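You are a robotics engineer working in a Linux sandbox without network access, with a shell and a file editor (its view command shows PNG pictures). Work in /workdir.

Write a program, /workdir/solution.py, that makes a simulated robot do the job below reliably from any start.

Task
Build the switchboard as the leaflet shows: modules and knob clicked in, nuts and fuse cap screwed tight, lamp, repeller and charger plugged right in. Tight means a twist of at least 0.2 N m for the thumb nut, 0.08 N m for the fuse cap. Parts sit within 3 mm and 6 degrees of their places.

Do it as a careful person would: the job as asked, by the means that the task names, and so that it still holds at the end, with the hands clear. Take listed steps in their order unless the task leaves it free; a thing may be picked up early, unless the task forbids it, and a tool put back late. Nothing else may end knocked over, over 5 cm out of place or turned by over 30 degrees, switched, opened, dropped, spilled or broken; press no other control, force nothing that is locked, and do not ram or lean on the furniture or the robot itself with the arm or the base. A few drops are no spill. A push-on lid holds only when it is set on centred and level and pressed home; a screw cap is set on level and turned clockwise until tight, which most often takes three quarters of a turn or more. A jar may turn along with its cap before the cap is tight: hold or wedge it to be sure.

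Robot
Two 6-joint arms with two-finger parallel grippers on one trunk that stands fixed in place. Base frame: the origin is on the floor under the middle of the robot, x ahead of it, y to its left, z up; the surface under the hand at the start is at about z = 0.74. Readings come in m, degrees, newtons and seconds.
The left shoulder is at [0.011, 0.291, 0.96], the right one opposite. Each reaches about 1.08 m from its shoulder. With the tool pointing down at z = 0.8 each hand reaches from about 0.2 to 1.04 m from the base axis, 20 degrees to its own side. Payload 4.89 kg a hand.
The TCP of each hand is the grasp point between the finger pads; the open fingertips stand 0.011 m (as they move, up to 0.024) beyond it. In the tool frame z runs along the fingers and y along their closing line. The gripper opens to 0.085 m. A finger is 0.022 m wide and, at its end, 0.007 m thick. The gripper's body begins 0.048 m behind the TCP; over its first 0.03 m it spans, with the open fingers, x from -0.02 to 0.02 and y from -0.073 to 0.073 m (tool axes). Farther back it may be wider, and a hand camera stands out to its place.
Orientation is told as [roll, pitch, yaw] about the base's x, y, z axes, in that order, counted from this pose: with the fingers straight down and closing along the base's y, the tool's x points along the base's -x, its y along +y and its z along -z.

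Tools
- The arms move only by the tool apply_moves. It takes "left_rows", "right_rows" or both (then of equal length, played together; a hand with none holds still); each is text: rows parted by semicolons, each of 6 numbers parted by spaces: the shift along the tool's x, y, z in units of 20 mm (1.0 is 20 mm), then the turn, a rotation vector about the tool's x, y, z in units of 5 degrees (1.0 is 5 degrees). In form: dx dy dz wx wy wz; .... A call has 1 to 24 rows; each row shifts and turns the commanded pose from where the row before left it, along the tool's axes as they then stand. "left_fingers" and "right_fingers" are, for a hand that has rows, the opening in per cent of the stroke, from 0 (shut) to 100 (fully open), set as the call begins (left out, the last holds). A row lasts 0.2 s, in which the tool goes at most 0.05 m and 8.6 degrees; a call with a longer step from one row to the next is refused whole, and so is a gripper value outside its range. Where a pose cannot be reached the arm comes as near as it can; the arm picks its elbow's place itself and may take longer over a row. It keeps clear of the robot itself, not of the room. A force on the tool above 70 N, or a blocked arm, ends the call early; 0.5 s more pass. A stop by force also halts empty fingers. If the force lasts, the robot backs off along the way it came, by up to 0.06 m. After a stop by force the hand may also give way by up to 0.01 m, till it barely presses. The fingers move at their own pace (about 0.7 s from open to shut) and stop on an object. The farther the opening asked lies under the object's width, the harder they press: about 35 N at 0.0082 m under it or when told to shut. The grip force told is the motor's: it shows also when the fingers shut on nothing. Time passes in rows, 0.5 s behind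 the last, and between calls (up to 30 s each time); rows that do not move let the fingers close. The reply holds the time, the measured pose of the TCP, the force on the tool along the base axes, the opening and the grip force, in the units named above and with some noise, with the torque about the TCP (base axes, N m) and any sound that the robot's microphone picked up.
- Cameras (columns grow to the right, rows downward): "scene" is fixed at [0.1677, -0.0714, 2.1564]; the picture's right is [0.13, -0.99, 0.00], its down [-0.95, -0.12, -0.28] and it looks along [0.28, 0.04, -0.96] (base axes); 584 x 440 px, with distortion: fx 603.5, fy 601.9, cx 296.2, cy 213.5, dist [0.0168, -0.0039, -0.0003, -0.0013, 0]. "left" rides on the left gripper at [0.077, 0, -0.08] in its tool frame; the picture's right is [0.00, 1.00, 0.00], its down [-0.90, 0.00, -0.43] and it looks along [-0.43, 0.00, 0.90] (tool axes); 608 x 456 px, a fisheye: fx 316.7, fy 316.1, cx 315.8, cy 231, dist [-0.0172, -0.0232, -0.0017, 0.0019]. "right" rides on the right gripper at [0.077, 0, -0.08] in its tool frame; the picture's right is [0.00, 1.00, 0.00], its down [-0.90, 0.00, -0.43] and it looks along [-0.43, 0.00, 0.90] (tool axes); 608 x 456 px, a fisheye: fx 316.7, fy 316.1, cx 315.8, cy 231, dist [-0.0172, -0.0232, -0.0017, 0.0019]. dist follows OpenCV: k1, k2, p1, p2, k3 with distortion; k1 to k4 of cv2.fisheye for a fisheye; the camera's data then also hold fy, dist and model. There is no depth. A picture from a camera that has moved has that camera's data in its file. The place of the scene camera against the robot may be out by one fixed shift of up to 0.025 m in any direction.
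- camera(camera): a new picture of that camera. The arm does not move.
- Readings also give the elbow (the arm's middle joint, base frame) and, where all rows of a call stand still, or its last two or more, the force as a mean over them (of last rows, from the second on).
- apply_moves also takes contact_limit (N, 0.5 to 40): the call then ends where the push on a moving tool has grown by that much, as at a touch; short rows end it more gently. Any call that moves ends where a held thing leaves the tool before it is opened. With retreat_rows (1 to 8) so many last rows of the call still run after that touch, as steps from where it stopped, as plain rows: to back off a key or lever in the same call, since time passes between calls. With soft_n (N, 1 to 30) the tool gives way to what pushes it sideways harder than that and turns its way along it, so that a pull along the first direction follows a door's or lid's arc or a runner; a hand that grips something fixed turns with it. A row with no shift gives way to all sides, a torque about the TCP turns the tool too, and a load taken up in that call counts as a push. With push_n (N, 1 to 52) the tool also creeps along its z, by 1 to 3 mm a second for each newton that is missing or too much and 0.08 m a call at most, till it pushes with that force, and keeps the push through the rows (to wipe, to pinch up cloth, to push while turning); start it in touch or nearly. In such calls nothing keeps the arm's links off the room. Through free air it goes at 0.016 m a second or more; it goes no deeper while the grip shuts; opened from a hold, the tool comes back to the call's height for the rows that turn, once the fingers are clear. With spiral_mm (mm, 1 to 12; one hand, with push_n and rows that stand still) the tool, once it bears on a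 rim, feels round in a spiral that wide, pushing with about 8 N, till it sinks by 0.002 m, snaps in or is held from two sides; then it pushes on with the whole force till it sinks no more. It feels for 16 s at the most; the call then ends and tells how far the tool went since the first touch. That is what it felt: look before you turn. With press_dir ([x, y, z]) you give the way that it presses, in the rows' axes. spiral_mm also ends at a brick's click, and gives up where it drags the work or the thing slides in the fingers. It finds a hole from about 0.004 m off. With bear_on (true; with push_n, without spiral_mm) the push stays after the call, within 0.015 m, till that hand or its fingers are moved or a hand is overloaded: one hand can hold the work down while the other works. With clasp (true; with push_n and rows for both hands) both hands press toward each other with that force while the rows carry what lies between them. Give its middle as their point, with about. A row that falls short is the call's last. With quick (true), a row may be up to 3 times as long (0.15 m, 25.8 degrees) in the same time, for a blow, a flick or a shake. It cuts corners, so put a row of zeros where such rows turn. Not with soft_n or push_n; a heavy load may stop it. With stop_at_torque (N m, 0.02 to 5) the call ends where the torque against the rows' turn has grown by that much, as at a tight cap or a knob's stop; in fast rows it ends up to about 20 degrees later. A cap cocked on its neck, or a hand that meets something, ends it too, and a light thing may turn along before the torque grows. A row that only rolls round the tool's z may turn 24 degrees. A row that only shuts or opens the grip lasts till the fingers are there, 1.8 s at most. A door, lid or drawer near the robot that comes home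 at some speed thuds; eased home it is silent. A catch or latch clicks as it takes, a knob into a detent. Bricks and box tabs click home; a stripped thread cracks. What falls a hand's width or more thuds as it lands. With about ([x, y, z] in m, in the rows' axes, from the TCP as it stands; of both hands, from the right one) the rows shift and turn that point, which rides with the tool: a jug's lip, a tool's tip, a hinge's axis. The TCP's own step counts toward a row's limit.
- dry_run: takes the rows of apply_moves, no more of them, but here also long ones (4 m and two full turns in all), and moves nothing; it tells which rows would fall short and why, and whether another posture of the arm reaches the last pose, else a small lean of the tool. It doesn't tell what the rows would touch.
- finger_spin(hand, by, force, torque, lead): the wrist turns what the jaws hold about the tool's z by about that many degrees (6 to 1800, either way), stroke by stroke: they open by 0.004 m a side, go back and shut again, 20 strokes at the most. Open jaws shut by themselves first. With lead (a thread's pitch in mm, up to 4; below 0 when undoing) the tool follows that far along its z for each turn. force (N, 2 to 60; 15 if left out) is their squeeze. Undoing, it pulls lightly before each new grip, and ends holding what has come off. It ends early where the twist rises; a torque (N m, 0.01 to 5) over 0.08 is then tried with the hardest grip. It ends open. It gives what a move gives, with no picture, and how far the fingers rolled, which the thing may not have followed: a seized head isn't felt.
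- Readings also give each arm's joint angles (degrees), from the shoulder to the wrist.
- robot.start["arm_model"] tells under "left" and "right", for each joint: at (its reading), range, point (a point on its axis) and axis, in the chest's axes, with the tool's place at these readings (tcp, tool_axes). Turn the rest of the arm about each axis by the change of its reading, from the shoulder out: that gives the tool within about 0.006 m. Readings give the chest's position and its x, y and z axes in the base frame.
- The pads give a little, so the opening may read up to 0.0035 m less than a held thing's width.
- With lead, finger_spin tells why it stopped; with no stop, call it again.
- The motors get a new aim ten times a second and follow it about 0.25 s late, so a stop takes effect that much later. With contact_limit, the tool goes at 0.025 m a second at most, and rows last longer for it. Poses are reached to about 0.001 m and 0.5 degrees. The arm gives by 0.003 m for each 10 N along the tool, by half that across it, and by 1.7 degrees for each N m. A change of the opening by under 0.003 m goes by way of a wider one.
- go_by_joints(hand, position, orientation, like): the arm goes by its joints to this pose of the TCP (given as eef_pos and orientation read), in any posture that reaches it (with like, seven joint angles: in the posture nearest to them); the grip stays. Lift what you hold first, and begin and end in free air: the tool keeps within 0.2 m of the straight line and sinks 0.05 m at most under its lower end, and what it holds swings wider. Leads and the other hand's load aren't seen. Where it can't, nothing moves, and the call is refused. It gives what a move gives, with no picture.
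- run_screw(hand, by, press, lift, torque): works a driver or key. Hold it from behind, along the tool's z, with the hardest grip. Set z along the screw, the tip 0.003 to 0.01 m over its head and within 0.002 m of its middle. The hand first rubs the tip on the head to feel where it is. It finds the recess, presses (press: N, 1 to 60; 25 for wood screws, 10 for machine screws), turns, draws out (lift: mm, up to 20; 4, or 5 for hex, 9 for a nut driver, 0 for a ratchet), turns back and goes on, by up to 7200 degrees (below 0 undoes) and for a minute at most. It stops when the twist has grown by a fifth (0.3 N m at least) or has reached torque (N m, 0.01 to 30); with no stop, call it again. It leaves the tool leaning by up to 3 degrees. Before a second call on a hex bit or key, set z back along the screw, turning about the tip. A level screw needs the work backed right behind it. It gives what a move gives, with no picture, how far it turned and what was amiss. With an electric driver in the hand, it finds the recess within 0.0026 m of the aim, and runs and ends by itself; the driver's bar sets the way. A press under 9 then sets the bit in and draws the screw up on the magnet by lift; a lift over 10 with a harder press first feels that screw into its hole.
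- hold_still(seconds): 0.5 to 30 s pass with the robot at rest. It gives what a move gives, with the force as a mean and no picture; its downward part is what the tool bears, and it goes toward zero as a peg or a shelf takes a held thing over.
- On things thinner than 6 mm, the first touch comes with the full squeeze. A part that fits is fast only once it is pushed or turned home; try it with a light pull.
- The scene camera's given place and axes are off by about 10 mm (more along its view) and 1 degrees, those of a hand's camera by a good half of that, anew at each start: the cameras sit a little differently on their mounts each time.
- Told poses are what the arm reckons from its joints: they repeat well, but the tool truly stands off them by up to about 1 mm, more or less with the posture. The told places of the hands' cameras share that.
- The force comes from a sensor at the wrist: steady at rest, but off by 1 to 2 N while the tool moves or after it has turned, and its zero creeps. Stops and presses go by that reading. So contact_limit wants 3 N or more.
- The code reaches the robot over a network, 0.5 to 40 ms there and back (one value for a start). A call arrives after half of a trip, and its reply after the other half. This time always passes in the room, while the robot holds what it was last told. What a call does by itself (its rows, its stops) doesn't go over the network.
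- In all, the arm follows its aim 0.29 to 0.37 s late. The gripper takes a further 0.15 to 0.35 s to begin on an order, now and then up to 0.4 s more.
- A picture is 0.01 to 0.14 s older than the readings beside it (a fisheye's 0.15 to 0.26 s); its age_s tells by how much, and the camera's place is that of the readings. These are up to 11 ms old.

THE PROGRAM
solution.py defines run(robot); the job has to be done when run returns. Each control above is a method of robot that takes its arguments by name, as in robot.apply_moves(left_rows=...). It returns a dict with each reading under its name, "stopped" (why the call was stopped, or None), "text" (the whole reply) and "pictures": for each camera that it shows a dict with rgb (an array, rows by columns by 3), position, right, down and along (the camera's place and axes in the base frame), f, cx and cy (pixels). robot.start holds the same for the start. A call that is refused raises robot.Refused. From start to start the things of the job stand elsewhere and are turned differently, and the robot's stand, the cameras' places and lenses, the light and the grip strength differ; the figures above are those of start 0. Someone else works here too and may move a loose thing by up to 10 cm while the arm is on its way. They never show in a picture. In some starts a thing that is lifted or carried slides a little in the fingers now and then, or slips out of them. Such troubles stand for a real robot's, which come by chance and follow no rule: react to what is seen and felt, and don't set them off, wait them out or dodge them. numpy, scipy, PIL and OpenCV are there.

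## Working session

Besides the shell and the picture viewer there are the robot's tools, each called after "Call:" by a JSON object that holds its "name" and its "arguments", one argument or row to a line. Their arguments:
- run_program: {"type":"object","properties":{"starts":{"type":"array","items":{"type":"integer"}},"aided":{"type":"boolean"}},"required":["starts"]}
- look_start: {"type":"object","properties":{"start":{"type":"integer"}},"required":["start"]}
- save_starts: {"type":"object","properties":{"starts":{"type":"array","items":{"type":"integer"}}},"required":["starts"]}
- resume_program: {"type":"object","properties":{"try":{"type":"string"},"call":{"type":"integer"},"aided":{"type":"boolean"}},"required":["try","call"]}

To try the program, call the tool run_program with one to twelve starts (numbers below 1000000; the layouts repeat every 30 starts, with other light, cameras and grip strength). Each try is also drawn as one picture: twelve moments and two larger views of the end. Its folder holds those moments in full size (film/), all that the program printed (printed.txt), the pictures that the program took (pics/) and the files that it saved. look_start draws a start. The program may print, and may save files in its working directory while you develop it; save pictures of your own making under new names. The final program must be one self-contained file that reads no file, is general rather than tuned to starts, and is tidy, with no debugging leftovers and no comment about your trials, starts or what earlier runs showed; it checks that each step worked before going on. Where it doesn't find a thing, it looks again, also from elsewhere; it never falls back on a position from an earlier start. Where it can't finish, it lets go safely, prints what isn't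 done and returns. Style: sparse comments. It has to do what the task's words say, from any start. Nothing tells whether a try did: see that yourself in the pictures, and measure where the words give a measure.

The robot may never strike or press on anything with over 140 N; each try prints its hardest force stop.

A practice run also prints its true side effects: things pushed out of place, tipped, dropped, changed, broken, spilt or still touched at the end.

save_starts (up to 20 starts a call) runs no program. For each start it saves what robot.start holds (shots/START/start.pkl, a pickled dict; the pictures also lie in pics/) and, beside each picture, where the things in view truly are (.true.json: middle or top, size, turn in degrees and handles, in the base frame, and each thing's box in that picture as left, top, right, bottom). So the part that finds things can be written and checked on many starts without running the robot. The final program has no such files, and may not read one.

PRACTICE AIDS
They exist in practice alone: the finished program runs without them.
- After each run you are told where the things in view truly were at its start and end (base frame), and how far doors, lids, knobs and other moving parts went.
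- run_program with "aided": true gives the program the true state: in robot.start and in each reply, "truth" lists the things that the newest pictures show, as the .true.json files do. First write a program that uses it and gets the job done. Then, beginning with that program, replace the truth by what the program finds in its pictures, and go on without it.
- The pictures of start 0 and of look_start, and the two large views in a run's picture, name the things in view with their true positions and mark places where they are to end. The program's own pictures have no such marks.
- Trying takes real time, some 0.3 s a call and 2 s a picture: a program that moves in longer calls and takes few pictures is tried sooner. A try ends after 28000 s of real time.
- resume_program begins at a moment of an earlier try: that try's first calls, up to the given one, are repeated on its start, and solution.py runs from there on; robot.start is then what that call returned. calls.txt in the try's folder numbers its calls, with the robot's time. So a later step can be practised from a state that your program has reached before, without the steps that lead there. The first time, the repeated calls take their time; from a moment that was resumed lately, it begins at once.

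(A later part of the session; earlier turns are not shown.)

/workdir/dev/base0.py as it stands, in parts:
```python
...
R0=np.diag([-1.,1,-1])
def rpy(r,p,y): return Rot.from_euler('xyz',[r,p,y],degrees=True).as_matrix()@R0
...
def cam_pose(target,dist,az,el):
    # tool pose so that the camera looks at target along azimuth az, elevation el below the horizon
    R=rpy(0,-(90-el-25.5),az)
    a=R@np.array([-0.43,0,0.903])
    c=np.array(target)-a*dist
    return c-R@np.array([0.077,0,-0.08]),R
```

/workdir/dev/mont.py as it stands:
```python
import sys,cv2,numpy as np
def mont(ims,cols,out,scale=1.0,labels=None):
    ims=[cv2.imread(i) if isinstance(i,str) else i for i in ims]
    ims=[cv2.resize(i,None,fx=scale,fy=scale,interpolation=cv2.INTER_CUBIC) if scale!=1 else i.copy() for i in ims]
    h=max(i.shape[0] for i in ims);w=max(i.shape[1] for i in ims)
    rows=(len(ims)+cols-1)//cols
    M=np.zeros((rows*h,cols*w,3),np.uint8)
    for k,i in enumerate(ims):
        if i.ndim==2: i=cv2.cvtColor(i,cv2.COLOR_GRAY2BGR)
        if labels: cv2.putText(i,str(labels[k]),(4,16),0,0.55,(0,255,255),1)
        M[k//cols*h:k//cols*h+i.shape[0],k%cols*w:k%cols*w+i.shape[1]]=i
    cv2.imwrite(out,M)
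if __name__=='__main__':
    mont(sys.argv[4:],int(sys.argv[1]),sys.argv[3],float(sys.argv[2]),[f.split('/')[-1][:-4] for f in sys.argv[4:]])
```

Call:
{"name": "run_program", "arguments": {
  "starts": [0],
  "aided": true
}}

```text
start 0: the program ran to its end; ended at 173 s after 111 calls; force stops 0; side effects: none; picture: runs/005_start0/film.png
truly, at the start (base frame, m): surface box middle [0.463, 0.035, 0.777], turned 125.0 degrees; module grid middle [0.498, 0.312, 0.756], turned 24.0 degrees; cover plate middle [0.703, 0.383, 0.772], turned -80.0 degrees; cartridge fuse middle [0.574, -0.447, 0.752], turned -96.0 degrees; socket module middle [0.688, -0.17, 0.764], turned -90.0 degrees; switch module middle [0.603, -0.155, 0.766], turned -90.0 degrees; switch module middle [0.603, -0.199, 0.766], turned -90.0 degrees; socket module middle [0.688, -0.245, 0.764], turned -90.0 degrees; fuse module middle [0.603, -0.243, 0.77], turned -90.0 degrees; pilot module middle [0.603, -0.287, 0.765], turned -90.0 degrees; dimmer module middle [0.603, -0.331, 0.771], turned -90.0 degrees; switch module middle [0.637, -0.455, 0.758], turned -14.0 degrees; socket module middle [0.688, -0.32, 0.764], turned -90.0 degrees; thumb nut middle [0.523, -0.165, 0.755], turned -90.0 degrees; thumb nut middle [0.457, -0.199, 0.747], turned -157.0 degrees; fuse cap middle [0.511, -0.342, 0.76], turned 31.0 degrees
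truly, at the end (base frame, m): surface box middle [0.463, 0.035, 0.777], turned 125.0 degrees; module grid middle [0.498, 0.312, 0.756], turned 24.0 degrees; cover plate middle [0.703, 0.383, 0.772], turned -80.0 degrees; cartridge fuse middle [0.574, -0.447, 0.752], turned -96.0 degrees; socket module middle [0.688, -0.17, 0.764], turned -90.0 degrees; switch module middle [0.603, -0.155, 0.766], turned -90.0 degrees; switch module middle [0.603, -0.199, 0.766], turned -90.0 degrees; socket module middle [0.688, -0.245, 0.764], turned -90.0 degrees; fuse module middle [0.603, -0.243, 0.77], turned -90.0 degrees; pilot module middle [0.603, -0.287, 0.765], turned -90.0 degrees; dimmer module middle [0.603, -0.331, 0.771], turned -90.0 degrees; switch module middle [0.637, -0.455, 0.758], turned -14.0 degrees; socket module middle [0.688, -0.32, 0.764], turned -90.0 degrees; thumb nut middle [0.523, -0.165, 0.755], turned -90.0 degrees; thumb nut middle [0.457, -0.199, 0.747], turned -157.0 degrees; fuse cap middle [0.511, -0.342, 0.76], turned 31.0 degrees
100 0.0853 [ 0.3802 -0.2996  0.9505] [0.2, 0.0, 89.9]
75 0.0645 [ 0.3802 -0.2996  0.9506] [0.2, 0.0, 89.9]
50 0.0424 [ 0.3802 -0.2996  0.9506] [0.2, 0.0, 89.9]
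25 0.0213 [ 0.3802 -0.2996  0.9506] [0.2, 0.0, 89.9]
0 0.0 [ 0.3802 -0.2996  0.9505] [0.2, 0.0, 89.9]
0.0002 [ 0.3802 -0.2996  0.9506] [0.2, 0.0, 89.9]
0.0004 [ 0.381  -0.2994  0.9506] [0.2, 0.0, 89.9]
0.0006 [ 0.381  -0.2994  0.9505] [0.2, 0.0, 89.9]
0.0008 [ 0.3811 -0.2994  0.9505] [0.2, 0.0, 89.9]
0.001 [ 0.3811 -0.2994  0.9505] [0.2, 0.0, 89.9]
0.0008 [ 0.3811 -0.2994  0.9505] [0.2, 0.0, 89.9]
0.0006 [ 0.3811 -0.2994  0.9505] [0.2, 0.0, 89.9]
0.0004 [ 0.3811 -0.2994  0.9505] [0.2, 0.0, 89.9]
0.0002 [ 0.3811 -0.2994  0.9505] [0.2, 0.0, 89.9]
0 [ 0.3803 -0.2996  0.9505] [0.2, 0.0, 89.9]
low s2 [ 0.72       -0.32188909  0.8262598 ]
low s2 [ 0.75516695 -0.33        0.83467005]
low s2 [ 0.71821827 -0.33        0.82681354]
low s2 [ 0.72       -0.33811091  0.8262598 ]
low s1 [ 0.72       -0.13188909  0.8262598 ]
low s1 [ 0.75516695 -0.14        0.83467005]
low s1 [ 0.71821827 -0.14        0.82681354]
low s1 [ 0.72       -0.14811091  0.8262598 ]
low fuse [ 0.58       -0.42188909  0.8162598 ]
low fuse [ 0.61516695 -0.43        0.82467005]
short fuse [ 0.61516695 -0.43        0.835     ] [ 0.6175 -0.4309  0.8372] elbow: [0.288, -0.463, 1.316]
right joints allow a turn about the tool's z of: [180.0, -160.0]
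chest position: [0.0001, -0.0002, 0.9598]
chest axes: [[1.0, 0.0, 0.0], [0.0, 1.0, 0.0], [0.0, 0.0, 1.0]]
low fuse [ 0.57821827 -0.43        0.81681354]
low fuse [ 0.58       -0.43811091  0.8162598 ]
low cap [ 0.5        -0.29188909  0.8162598 ]
low cap [ 0.53516695 -0.3         0.82467005]
low cap [ 0.49821827 -0.3         0.81681354]
low cap [ 0.5        -0.30811091  0.8162598 ]
```

```bash
cd /workdir; cp runs/005_start0/pics.pkl dev/close0.pkl; cat > dev/vis0.py <<'E'
import numpy as np,cv2,pickle,sys
from scipy.spatial.transform import Rotation as Rot
sys.path.insert(0,'/workdir/dev')
from mont import mont
class Cam:
    def __init__(s,d,corr=None):
        s.d=d;s.rgb=d['rgb'];s.p=np.array(d['position'],float)
        R=np.array([d['right'],d['down'],d['along']],float).T;u,_,v=np.linalg.svd(R);s.R=u@v
        s.p0,s.R0=s.p.copy(),s.R.copy()
        s.f=np.array([d['f'],d.get('fy',d['f'])]);s.c=np.array([d['cx'],d['cy']]);s.k=d['dist']
        if corr is not None:s.fix(corr)
    def fix(s,c):
        s.p=s.p0+s.R0@c[:3];s.R=s.R0@Rot.from_rotvec(c[3:6]).as_matrix()
    def proj(s,P):
        Q=(np.asarray(P)-s.p)@s.R;r=np.hypot(Q[...,0],Q[...,1])+1e-12;t=np.arctan2(r,Q[...,2]);t2=t*t;k=s.k
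        return Q[...,:2]*(t*(1+t2*(k[0]+t2*(k[1]+t2*(k[2]+t2*k[3]))))/r)[...,None]*s.f+s.c
    def ray(s,uv):
        q=(np.asarray(uv,float)-s.c)/s.f;td=np.linalg.norm(q,axis=-1)+1e-12;t=td.copy();k=s.k
        for i in range(12):t2=t*t;t=td/(1+t2*(k[0]+t2*(k[1]+t2*(k[2]+t2*k[3]))))
        return np.concatenate([q*(np.sin(t)/td)[...,None],np.cos(t)[...,None]],-1)@s.R.T
    def plane(s,o,ex,ey,w,h,res):
        u,v=np.meshgrid((np.arange(w)-w/2+.5)*res,(np.arange(h)-h/2+.5)*res)
        m=s.proj(np.array(o)+u[...,None]*np.array(ex)-v[...,None]*np.array(ey)).astype(np.float32)
        return cv2.remap(s.rgb[...,::-1].copy(),m,None,cv2.INTER_CUBIC)
    def zoom(s,o,size,n=400):
        a=np.array(o)-s.p;a/=np.linalg.norm(a);ex=np.cross(a,[0,0,1]);ex/=np.linalg.norm(ex)
        return s.plane(o,ex,np.cross(ex,a),n,n,size/n)
def gam(i,g=0.7):return (255*(i/255.)**g).astype(np.uint8)
E
python3 - <<'E'
import sys;sys.path.insert(0,'dev')
from vis0 import *
P=pickle.load(open('dev/close0.pkl','rb'))
print([(i,p['tag']) for i,p in enumerate(P)])
ix=[0,3,5,7,9,10,12,13,14]
mont([P[i]['rgb'][::-1,::-1,::-1] for i in ix],3,'view/a.png',1,ix)
ix=[17,21,22,24,25,30,32,34,36,37,41,43]
mont([P[i]['rgb'][::-1,::-1,::-1] for i in ix],3,'view/b.png',1,ix)
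print({t['name']:t['size'] for p in P for t in p['truth']})
E
```

```text
[(0, 'box'), (1, 'box'), (2, 'box'), (3, 'box'), (4, 'box'), (5, 'box'), (6, 'box'), (7, 'grid'), (8, 'grid'), (9, 'grid'), (10, 'grid'), (11, 'grid'), (12, 'cover'), (13, 'cover'), (14, 'cover'), (15, 'cover'), (16, 'cover'), (17, 'f100'), (18, 'f75'), (19, 'f50'), (20, 'f25'), (21, 'f0'), (22, 'm1'), (23, 'm1'), (24, 'm1'), (25, 'm1'), (26, 'm2'), (27, 'm2'), (28, 'm2'), (29, 'm2'), (30, 's2'), (31, 's2'), (32, 's2'), (33, 's2'), (34, 's1'), (35, 's1'), (36, 's1'), (37, 's1'), (38, 'fuse'), (39, 'fuse'), (40, 'fuse'), (41, 'fuse'), (42, 'cap'), (43, 'cap'), (44, 'cap'), (45, 'cap')]
{'surface box': [0.244, 0.176, 0.075], 'module grid': [0.208, 0.13, 0.014], 'cover plate': [0.208, 0.13, 0.022], 'cartridge fuse': [0.006, 0.006, 0.025], 'socket module': [0.047, 0.046, 0.033], 'switch module': [0.023, 0.046, 0.037], 'fuse module': [0.023, 0.046, 0.045], 'pilot module': [0.023, 0.046, 0.035], 'dimmer module': [0.023, 0.046, 0.047], 'thumb nut': [0.026, 0.026, 0.014], 'fuse cap': [0.023, 0.023, 0.025], 'dimmer knob': [0.021, 0.021, 0.017]}
```

View /workdir/view/a.png

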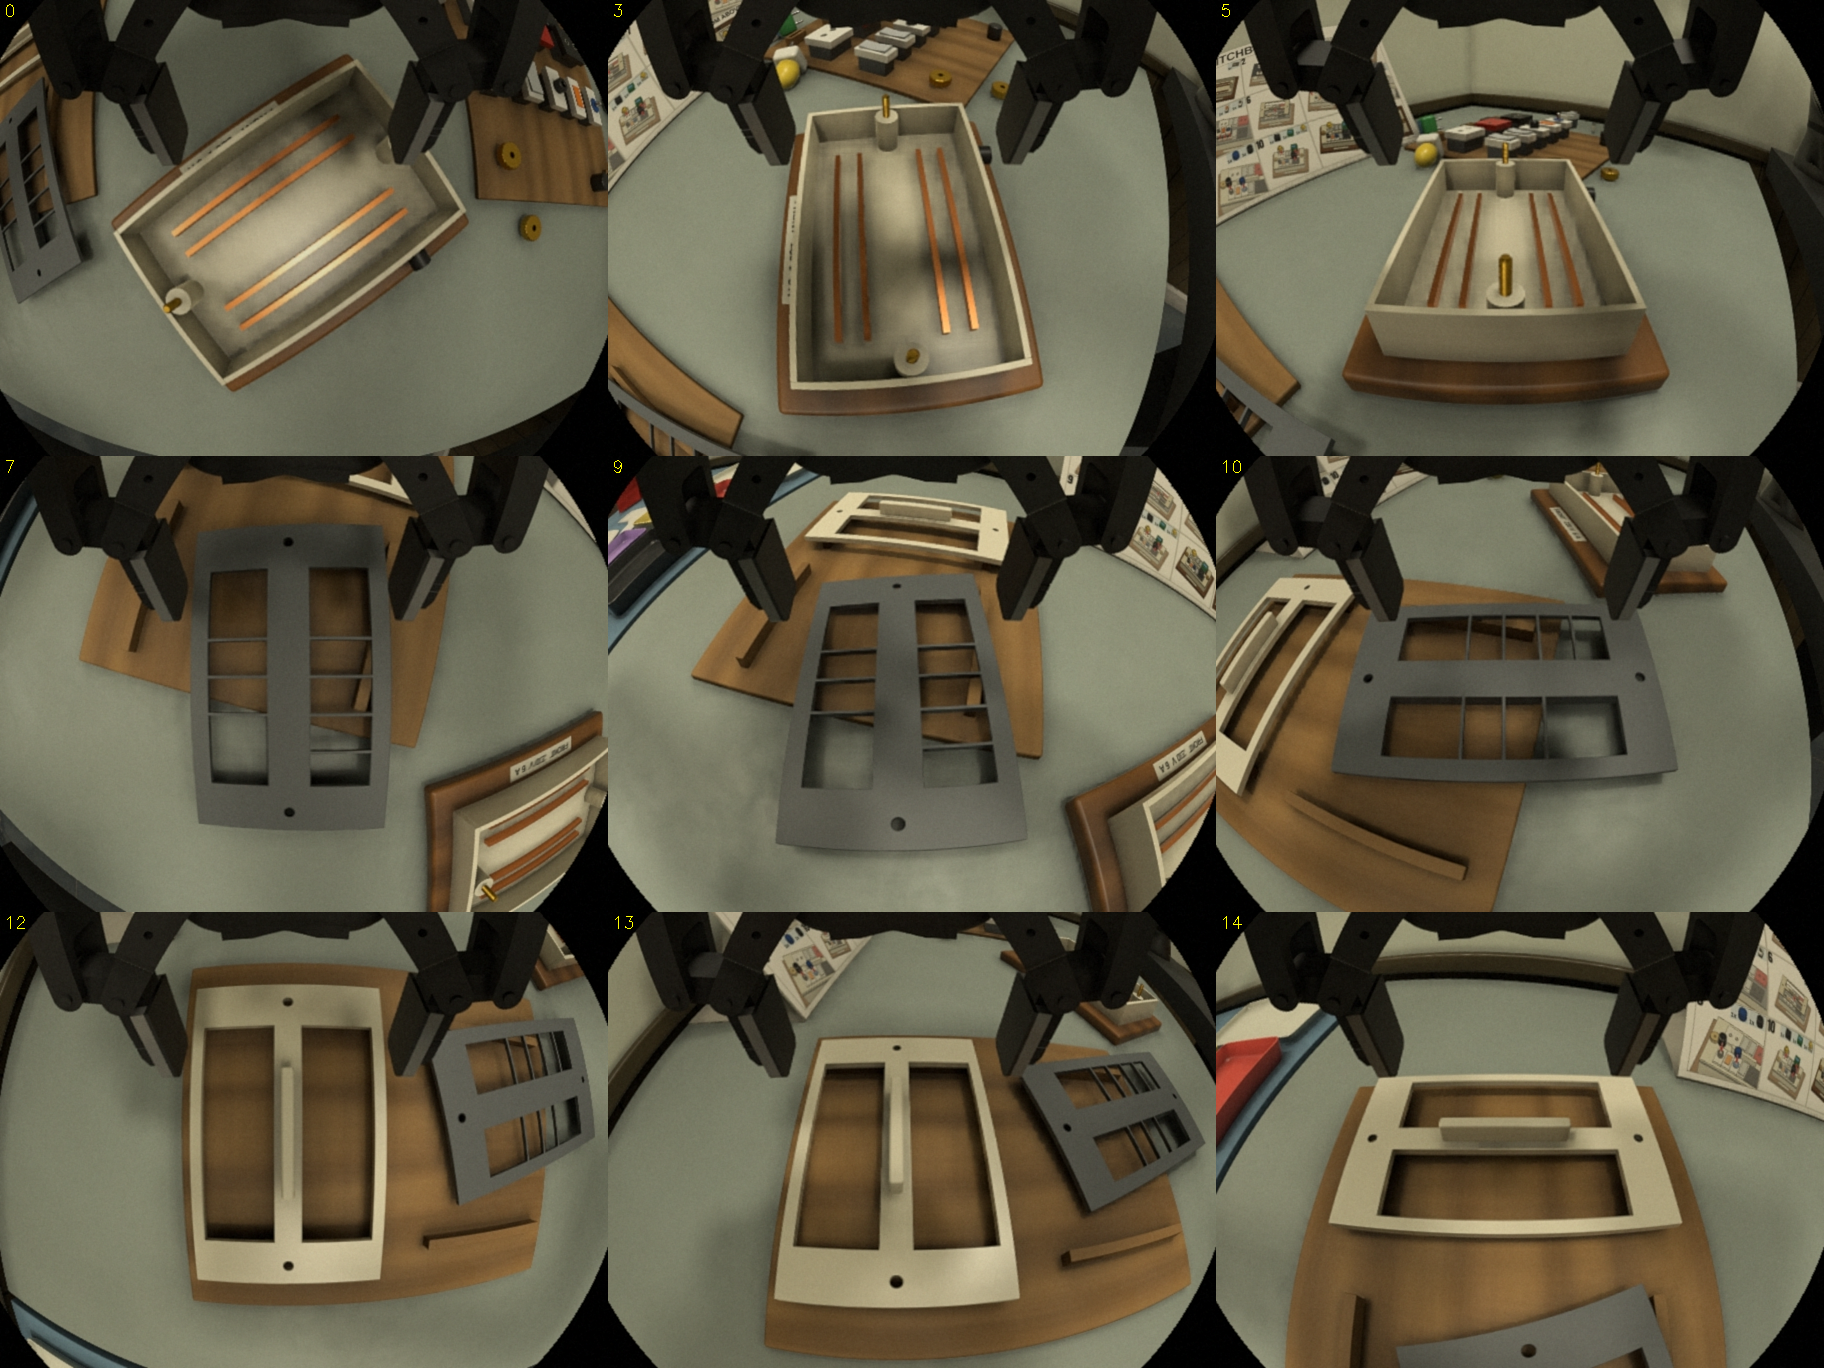

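View /workdir/view/b.png

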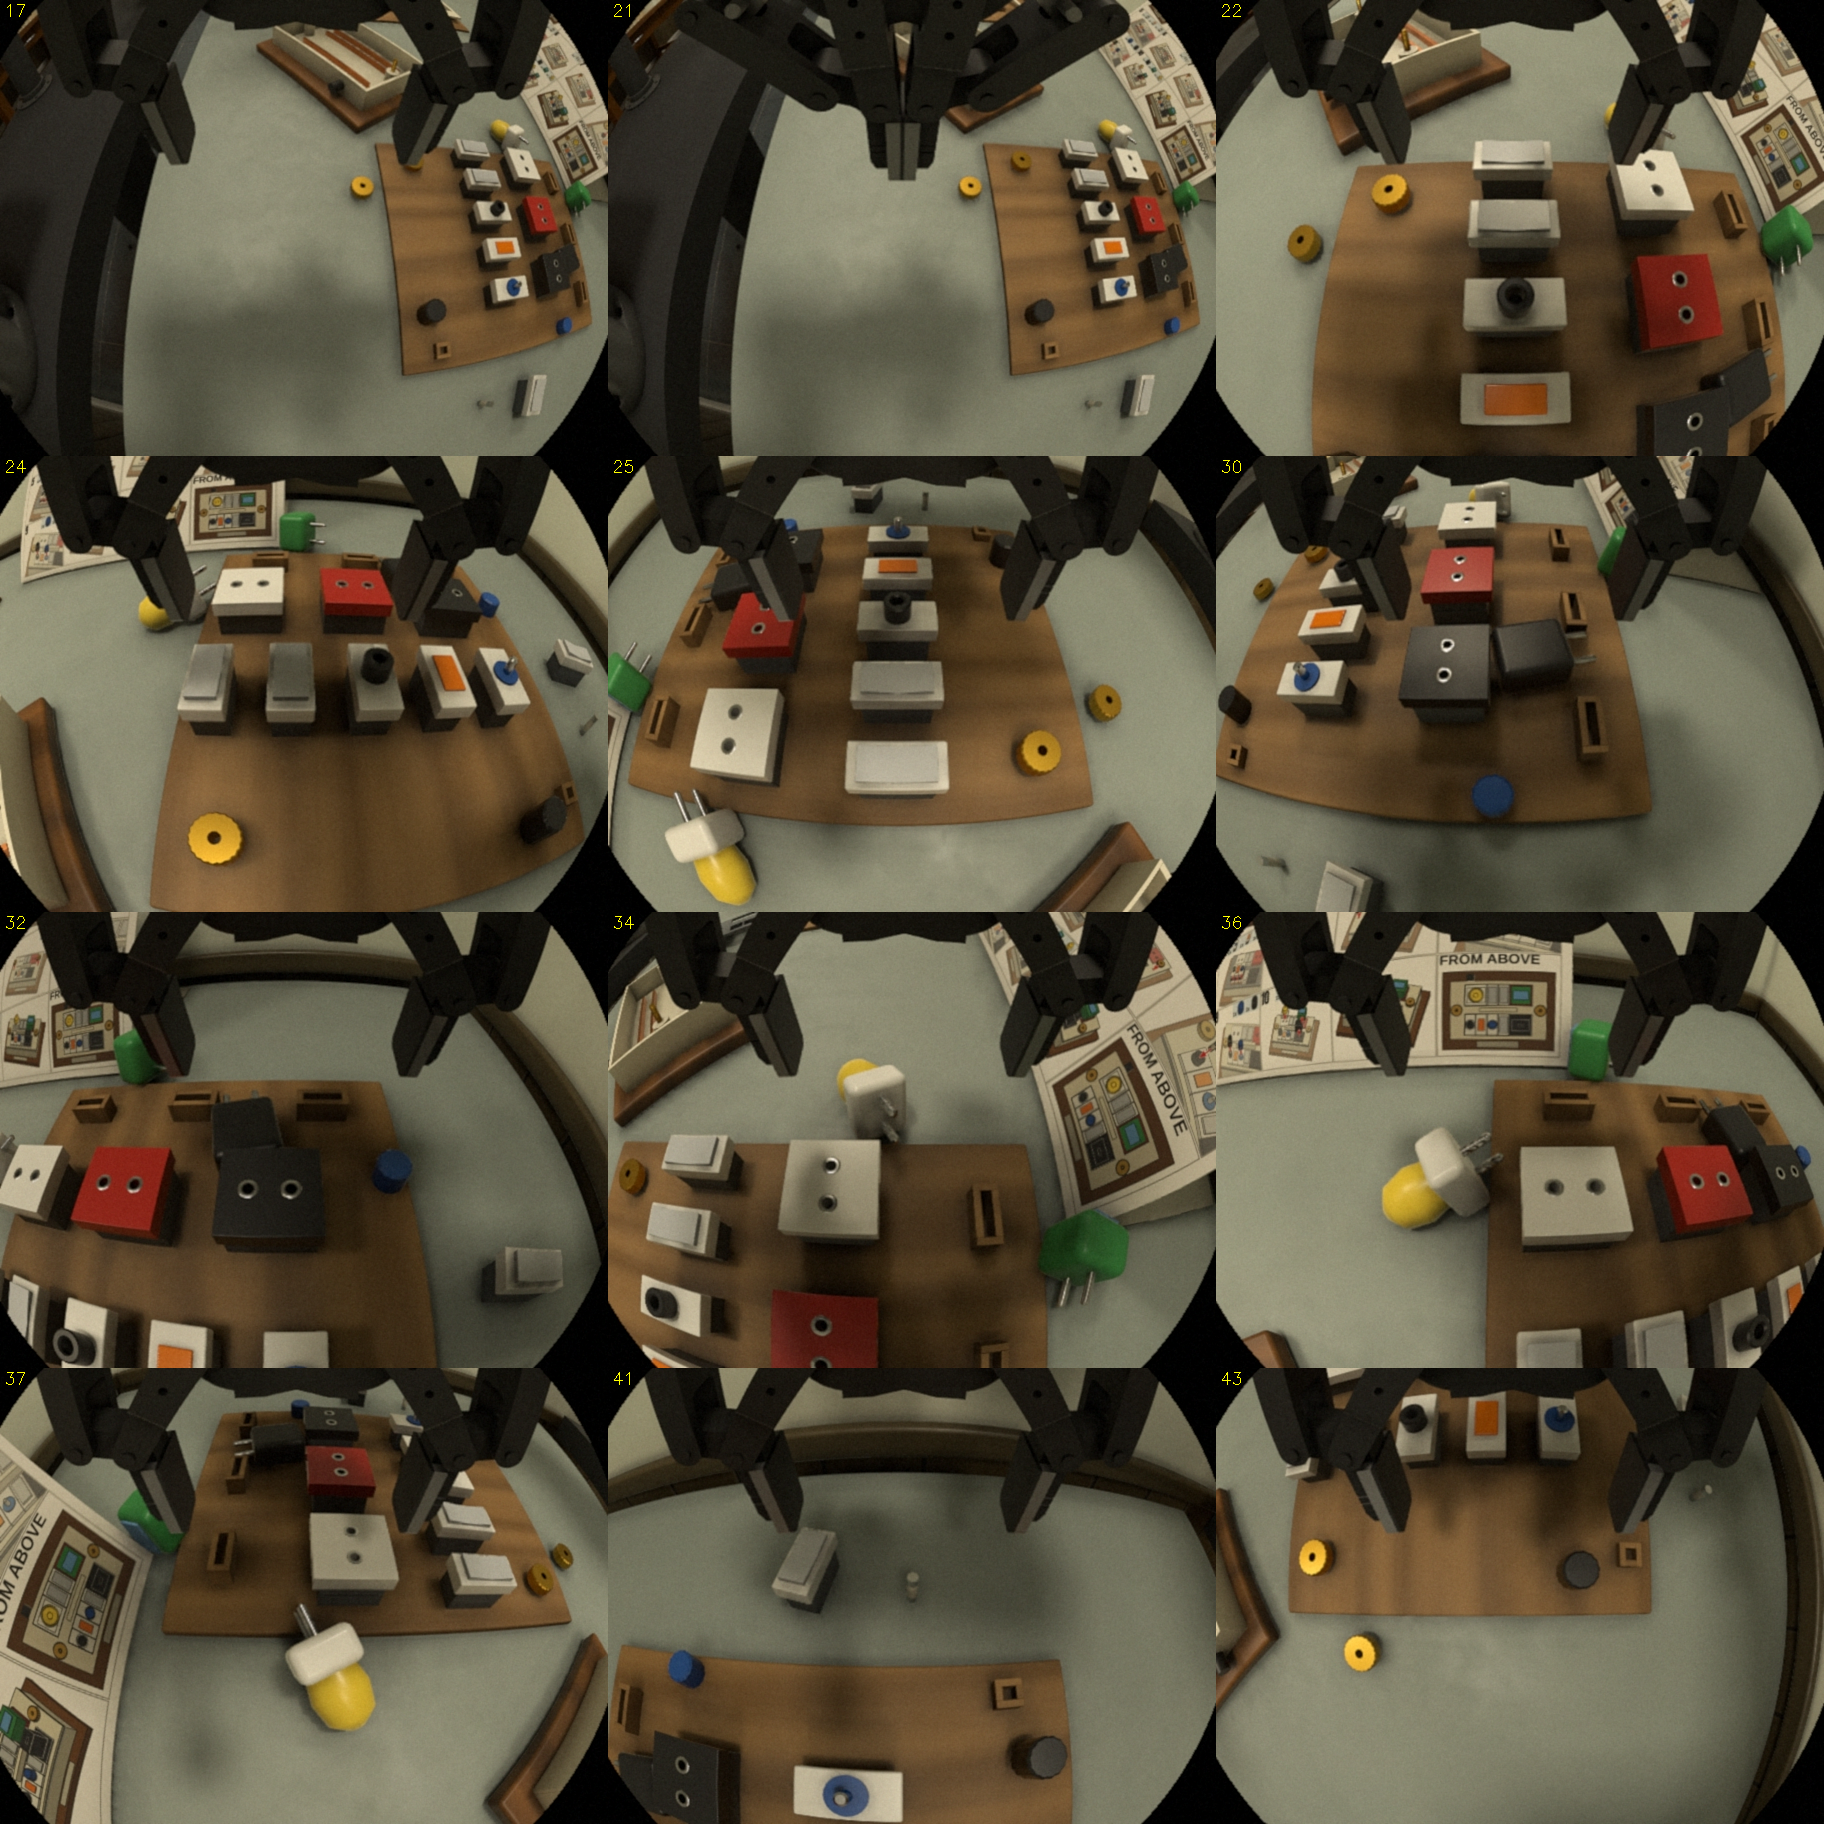

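```bash
cd /workdir; cat > dev/ba.py <<'E'
from vis0 import *
from scipy.optimize import least_squares
def ba(P):
    C=[Cam(p) for p in P];sift=cv2.SIFT_create(contrastThreshold=0.02);F=[]
    for c in C:
        g=cv2.cvtColor(c.rgb,cv2.COLOR_RGB2GRAY);m=np.zeros_like(g);m[:290]=255;m[290:400,230:400]=255
        k,d=sift.detectAndCompute(g,m);F.append((np.array([a.pt for a in k])-0.25,d))
    M=[];bf=cv2.BFMatcher()
    for i in range(len(C)):
        for j in range(i):
            if np.linalg.norm(C[i].p-C[j].p)<0.02: continue
            mm=[a for a,b in bf.knnMatch(F[i][1],F[j][1],k=2) if a.distance<0.75*b.distance]
            for a in mm:M.append((i,j,C[i].ray(F[i][0][a.queryIdx])@C[i].R,C[j].ray(F[j][0][a.trainIdx])@C[j].R))
    I=np.array([m[0] for m in M]);J=np.array([m[1] for m in M]);A=np.array([m[2] for m in M]);B=np.array([m[3] for m in M])
    R0=np.array([c.R0 for c in C]);p0=np.array([c.p0 for c in C])
    def res(x):
        R=R0@Rot.from_rotvec(x[3:]).as_matrix();p=p0+R0@x[:3]
        a=np.einsum('nij,nj->ni',R[I],A);b=np.einsum('nij,nj->ni',R[J],B);t=p[J]-p[I]
        return 316*np.sum(np.cross(a,b)*t,1)/np.sqrt(np.sum(np.cross(a,t)**2,1)+np.sum(np.cross(b,t)**2,1))
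    x=np.zeros(6)
    for s in [10,4,2,1,0.5]:
        x=least_squares(res,x,loss='cauchy',f_scale=s,x_scale=0.01).x
    r=res(x);print(len(r),(abs(r)<1).sum(),np.round(x[:3]*1e3,2),np.round(np.degrees(x[3:]),2))
    return x
if __name__=='__main__':
    P=pickle.load(open(sys.argv[1],'rb'))
    out={a:ba([p for p in P if p['arm']==a]) for a in ['left','right']}
    pickle.dump(out,open('/workdir/dev/he0.pkl','wb'))
E
python3 dev/ba.py dev/close0.pkl; python3 - <<'E'
import sys;sys.path.insert(0,'dev')
from vis0 import *
P=pickle.load(open('dev/close0.pkl','rb'));H=pickle.load(open('dev/he0.pkl','rb'))
C=[Cam(p,H[p['arm']]) for p in P]
Z=[(22,[.603,-.199,.775],.06),(25,[.603,-.199,.775],.06),(22,[.603,-.155,.775],.06),(24,[.603,-.199,.775],.06),(22,[.603,-.243,.775],.06),
(29,[.603,-.331,.78],.06),(28,[.603,-.331,.78],.06),(41,[.603,-.331,.78],.06),(26,[.603,-.331,.78],.06),(40,[.574,-.447,.752],.04),
(44,[.511,-.342,.76],.04),(32,[.713,-.387,.756],.04),(24,[.523,-.165,.755],.04),(32,[.688,-.32,.77],.07),(24,[.825,-.21,.76],.08),
(34,[.82,-.21,.76],.08),(36,[.70,-.11,.76],.09),(37,[.70,-.11,.76],.09),(30,[.735,-.3,.76],.08),(5,[.41,.11,.8],.05)]
mont([gam(C[i].zoom(o,s,330)) for i,o,s in Z],5,'view/a.png')
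E
```

```text
3209 283 [-0.1  -1.66 -8.06] [ 0.01 -0.36 -0.05]
11328 1497 [ 1.87 -2.26 -9.93] [-0.24 -0.32 -0.04]
```

View /workdir/view/a.png

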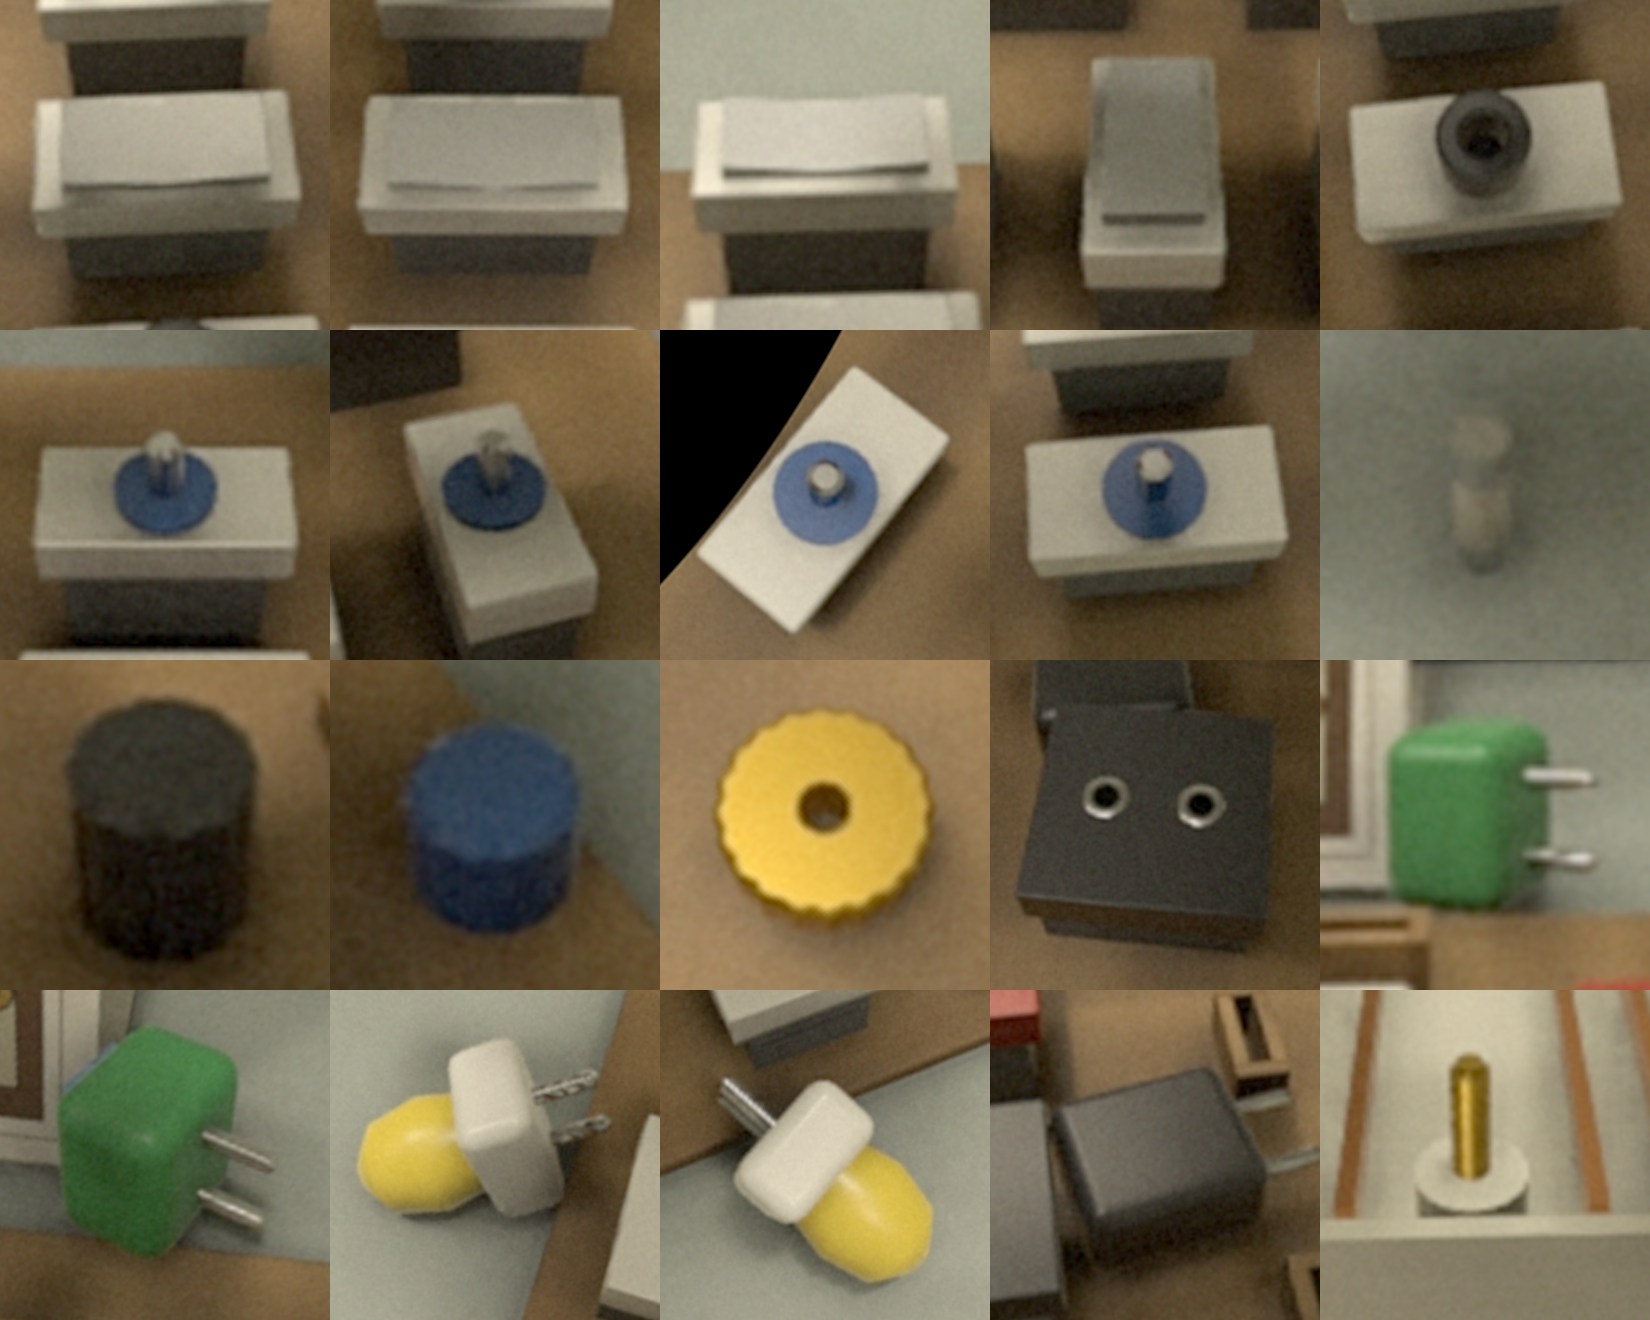

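```bash
cd /workdir; python3 - <<'E'
import json,pickle,numpy as np,collections
A=collections.defaultdict(list)
for s in range(30):
    for c in ['scene','left','right']:
        for t in json.load(open(f'shots/{s}/pics/000_{c}.true.json'))['things']:A[t['name']].append(t['centre'])
    d=pickle.load(open(f'shots/{s}/start.pkl','rb'))
    for a in ['left','right']:
        A[a].append(d[a+'_eef_pos']+d[a+'_orientation']);p=d['pictures'][a]
        A[a+'cam'].append([p['f'],p['cx'],p['cy'],*p['rgb'].shape[:2],*(p['position']-d[a+'_eef_pos']),*p['along']]);A[a+'j'].append(d[a+'_joint angles'])
        A['model '+p['model']].append([1])
    A['chest'].append(d['chest position'])
np.set_printoptions(suppress=True,precision=3,linewidth=200)
for k,v in A.items():print(k,len(v),np.min(v,0),np.max(v,0))
import sys;sys.path.insert(0,'dev')
from base0 import *
P=pickle.load(open('dev/close0.pkl','rb'));i=22
for tgt,tag in [([0.6,-0.2,0.78],'m1'),([0.6,-0.3,0.78],'m2'),([0.72,-0.33,0.77],'s2'),([0.72,-0.14,0.77],'s1'),([0.58,-0.43,0.76],'fuse'),([0.5,-0.3,0.76],'cap')]:
    for az,el in [(90,60),(0,90),(0,50),(-90,60)]:
        p,R=cam_pose(tgt,0.17 if el==90 else 0.15,az,el);p[2]=max(p[2],.835);r=P[i]['read'];i+=1
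        Rm=rpy(*r['right_orientation']);d=P[i-1]
        print(1e3*(r['right_eef_pos']-p),np.degrees(Rot.from_matrix(Rm@R.T).as_rotvec()),1e3*Rm.T@(d['position']-r['right_eef_pos']),Rm.T@d['along']*100,r['clock'])
E
```

```text
surface box 90 [ 0.408 -0.094  0.777] [0.752 0.077 0.777]
module grid 90 [0.392 0.    0.747] [0.593 0.428 0.759]
cover plate 90 [0.678 0.194 0.758] [0.826 0.392 0.772]
cartridge fuse 90 [ 0.33  -0.564  0.752] [ 0.682 -0.312  0.76 ]
socket module 270 [ 0.67  -0.42   0.762] [ 0.788 -0.117  0.764]
switch module 270 [ 0.442 -0.557  0.751] [ 0.773 -0.114  0.766]
fuse module 90 [ 0.603 -0.343  0.77 ] [ 0.703 -0.243  0.77 ]
pilot module 90 [ 0.594 -0.395  0.765] [ 0.703 -0.287  0.765]
dimmer module 90 [ 0.543 -0.46   0.771] [ 0.703 -0.331  0.771]
thumb nut 180 [ 0.332 -0.347  0.747] [ 0.63  -0.12   0.755]
fuse cap 90 [ 0.354 -0.459  0.751] [ 0.647 -0.181  0.76 ]
left 30 [ 0.545 -0.058  0.988 -0.3   -0.1   -0.1  ] [0.645 0.129 1.095 0.1   0.1   0.5  ]
leftcam 30 [316.7   315.8   231.    456.    608.     -0.079  -0.001   0.08    0.428  -0.003  -0.904] [316.7   315.8   231.    456.    608.     -0.076   0.001   0.081   0.432   0.004  -0.902]
leftj 30 [15.8  9.3  0.  69.8 93.8 89.7 15.8] [ 32.7  28.3   0.   98.7 111.5  90.1  32.7]
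model fisheye 60 [1] [1]
right 30 [ 0.402 -0.499  0.99  -0.3   -0.1   -0.2  ] [ 0.648 -0.324  1.096  0.1    0.1    0.3  ]
rightcam 30 [316.7   315.8   231.    456.    608.     -0.077  -0.001   0.079   0.427  -0.004  -0.904] [316.7   315.8   231.    456.    608.     -0.076   0.001   0.08    0.432   0.003  -0.902]
rightj 30 [-31.8 -24.5   0.   88.1  91.6  89.9 -31.8] [ -5.   14.5   0.  123.2 110.8  90.3  -5. ]
chest 30 [-0.   -0.    0.96] [0.   0.   0.96]
[ 0.8   -0.611  0.64 ] [-0.1    0.1   -0.092] [ 76.534  -0.005 -79.406] [-42.896   0.019  90.327] 83.7
[ 1.033 -0.4    0.63 ] [-0.181 -0.1   -0.214] [ 76.837  -0.063 -79.751] [-42.905  -0.175  90.329] 87.2
[ 0.582 -0.3    0.386] [0.097 0.2   0.025] [ 76.98    0.239 -79.373] [-43.038  -0.108  90.267] 89.3
[ 1.    -0.589  0.84 ] [-0.1   -0.1    0.108] [ 77.56   -0.015 -79.677] [-43.175   0.005  90.203] 92.8
[ 0.8   -0.711  0.94 ] [ 0.1 -0.  -0.2] [ 76.588   0.011 -79.298] [-42.852   0.034  90.358] 99.1
[ 1.533 -0.7    0.53 ] [-0.181  0.    -0.214] [ 76.852   0.039 -79.123] [-42.909  -0.196  90.327] 102.6
[ 0.782 -0.3    0.686] [-0.097 -0.    -0.025] [ 76.824  -0.039 -79.57 ] [-42.9    -0.102  90.329] 104.7
[ 1.4   -0.889  0.94 ] [ 0.    -0.199  0.116] [ 77.193  -0.077 -79.603] [-43.228  -0.082  90.18 ] 108.2
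[ 1.3   -0.311  1.4  ] [-0.2   -0.099 -0.208] [ 76.757  -0.127 -79.479] [-42.888   0.081  90.33 ] 114.5
[1.033 0.1   0.8  ] [-0.181  0.    -0.014] [ 76.885   0.161 -79.661] [-43.043  -0.245  90.264] 118.0
[ 1.282 -0.7    1.   ] [-0.194  0.    -0.05 ] [ 77.09    0.522 -79.744] [-42.992  -0.125  90.291] 120.1
[ 1.7   -0.589  1.2  ] [-0.4   -0.1    0.208] [ 77.151  -0.068 -79.983] [-43.123   0.066  90.213] 123.6
[ 1.4   -0.611  0.1  ] [-0.3   -0.199 -0.015] [ 76.981  -0.078 -79.552] [-42.817   0.025  90.369] 129.9
[ 1.233 -0.3    0.   ] [-0.451  0.101 -0.084] [ 76.629   0.525 -79.39 ] [-43.069  -0.163  90.255] 133.4
[ 0.982 -0.4    0.5  ] [-0.193 -0.1    0.05 ] [ 76.929   0.187 -79.562] [-43.034  -0.137  90.274] 135.5
[ 1.5   -0.589  0.8  ] [-0.3   -0.001  0.2  ] [ 77.449  -0.107 -79.158] [-43.257  -0.067  90.166] 139.0
[ 1.6   -0.911  2.1  ] [-0.4   -0.2    0.085] [ 76.521  -0.234 -79.374] [-42.839   0.06   90.354] 145.3
[ 2.333 -0.9    2.2  ] [-0.361  0.     0.172] [ 76.751   0.344 -79.618] [-43.024  -0.25   90.275] 148.8
[ 0.082  0.7   -0.2  ] [-0.29  -0.1    0.025] [ 77.025   0.348 -79.588] [-42.953  -0.209  90.305] 151.1
[-0.2   -0.089 -0.1  ] [-0.    -0.199  0.016] [ 76.901   0.077 -79.479] [-43.176   0.045  90.196] 154.6
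[-0.7   -0.011 -0.3  ] [-0.4 -0.  -0. ] [ 76.82   -0.1   -79.396] [-42.901   0.03   90.338] 160.9
[-0.467  0.3   -0.7  ] [-0.452 -0.098 -0.185] [ 76.98    0.258 -79.578] [-43.053  -0.121  90.262] 164.4
[-0.418 -0.1   -0.3  ] [ 0.  -0.1  0. ] [ 77.27    0.1   -79.443] [-43.025  -0.11   90.27 ] 166.5
[ 0.    -0.689 -0.5  ] [-0.3   -0.001  0.3  ] [ 77.233  -0.062 -79.341] [-43.289   0.005  90.149] 169.9
```

```bash
cd /workdir; python3 - <<'E'
import sys;sys.path.insert(0,'dev')
from vis0 import *
P=pickle.load(open('dev/close0.pkl','rb'));H=pickle.load(open('dev/he0.pkl','rb'))
C=[Cam(p,H[p['arm']]) for p in P]
def grid(im,o,res,st):
    h,w=im.shape[:2]
    for y in np.arange(-1,1,st):
        u=int(w/2-(y-o[1])/res)
        if 0<=u<w:cv2.line(im,(u,0),(u,h),(0,200,200),1);cv2.putText(im,'%.2f'%y,(u+2,12),0,.4,(0,255,255))
    for x in np.arange(0,1.5,st):
        v=int(h/2-(x-o[0])/res)
        if 0<=v<h:cv2.line(im,(0,v),(w,v),(0,200,200),1);cv2.putText(im,'%.2f'%x,(2,v-2),0,.4,(0,255,255))
    return im
o=[.7,-.35,.74]
mont([grid(gam(C[i].plane(o,[0,-1,0],[1,0,0],600,700,.0014)),o,.0014,.1) for i in [17,41,32]],3,'view/a.png')
import json
for s in range(30):
    T=json.load(open(f'shots/{s}/pics/000_scene.true.json'))['things']
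    f=[t for t in T if t['name']=='fuse module'][0]['centre'];dx,dy=f[0]-.603,f[1]+.243
    print(s,'%.3f %.3f'%(dx,dy),'ymin %.3f'%(min(t['centre'][1] for t in T)-dy),end=' | ')
E
```

```text
0 0.000 0.000 ymin -0.455 | 1 0.000 -0.100 ymin -0.437 | 2 0.000 0.000 ymin -0.428 | 3 0.000 -0.100 ymin -0.434 | 4 0.000 0.000 ymin -0.457 | 5 0.050 -0.050 ymin -0.439 | 6 0.014 -0.050 ymin -0.459 | 7 0.079 -0.005 ymin -0.421 | 8 0.000 -0.100 ymin -0.448 | 9 0.000 0.000 ymin -0.433 | 10 0.100 0.000 ymin -0.399 | 11 0.100 0.000 ymin -0.449 | 12 0.000 -0.100 ymin -0.452 | 13 0.000 0.000 ymin -0.443 | 14 0.100 0.000 ymin -0.502 | 15 0.000 0.000 ymin -0.507 | 16 0.000 -0.100 ymin -0.464 | 17 0.000 0.000 ymin -0.427 | 18 0.000 0.000 ymin -0.434 | 19 0.050 0.000 ymin -0.489 | 20 0.000 0.000 ymin -0.481 | 21 0.000 -0.050 ymin -0.440 | 22 0.050 0.000 ymin -0.453 | 23 0.000 0.000 ymin -0.464 | 24 0.000 0.000 ymin -0.443 | 25 0.050 0.000 ymin -0.420 | 26 0.000 -0.100 ymin -0.381 | 27 0.000 0.000 ymin -0.423 | 28 0.000 0.000 ymin -0.432 | 29 0.050 -0.050 ymin -0.474 | 
```

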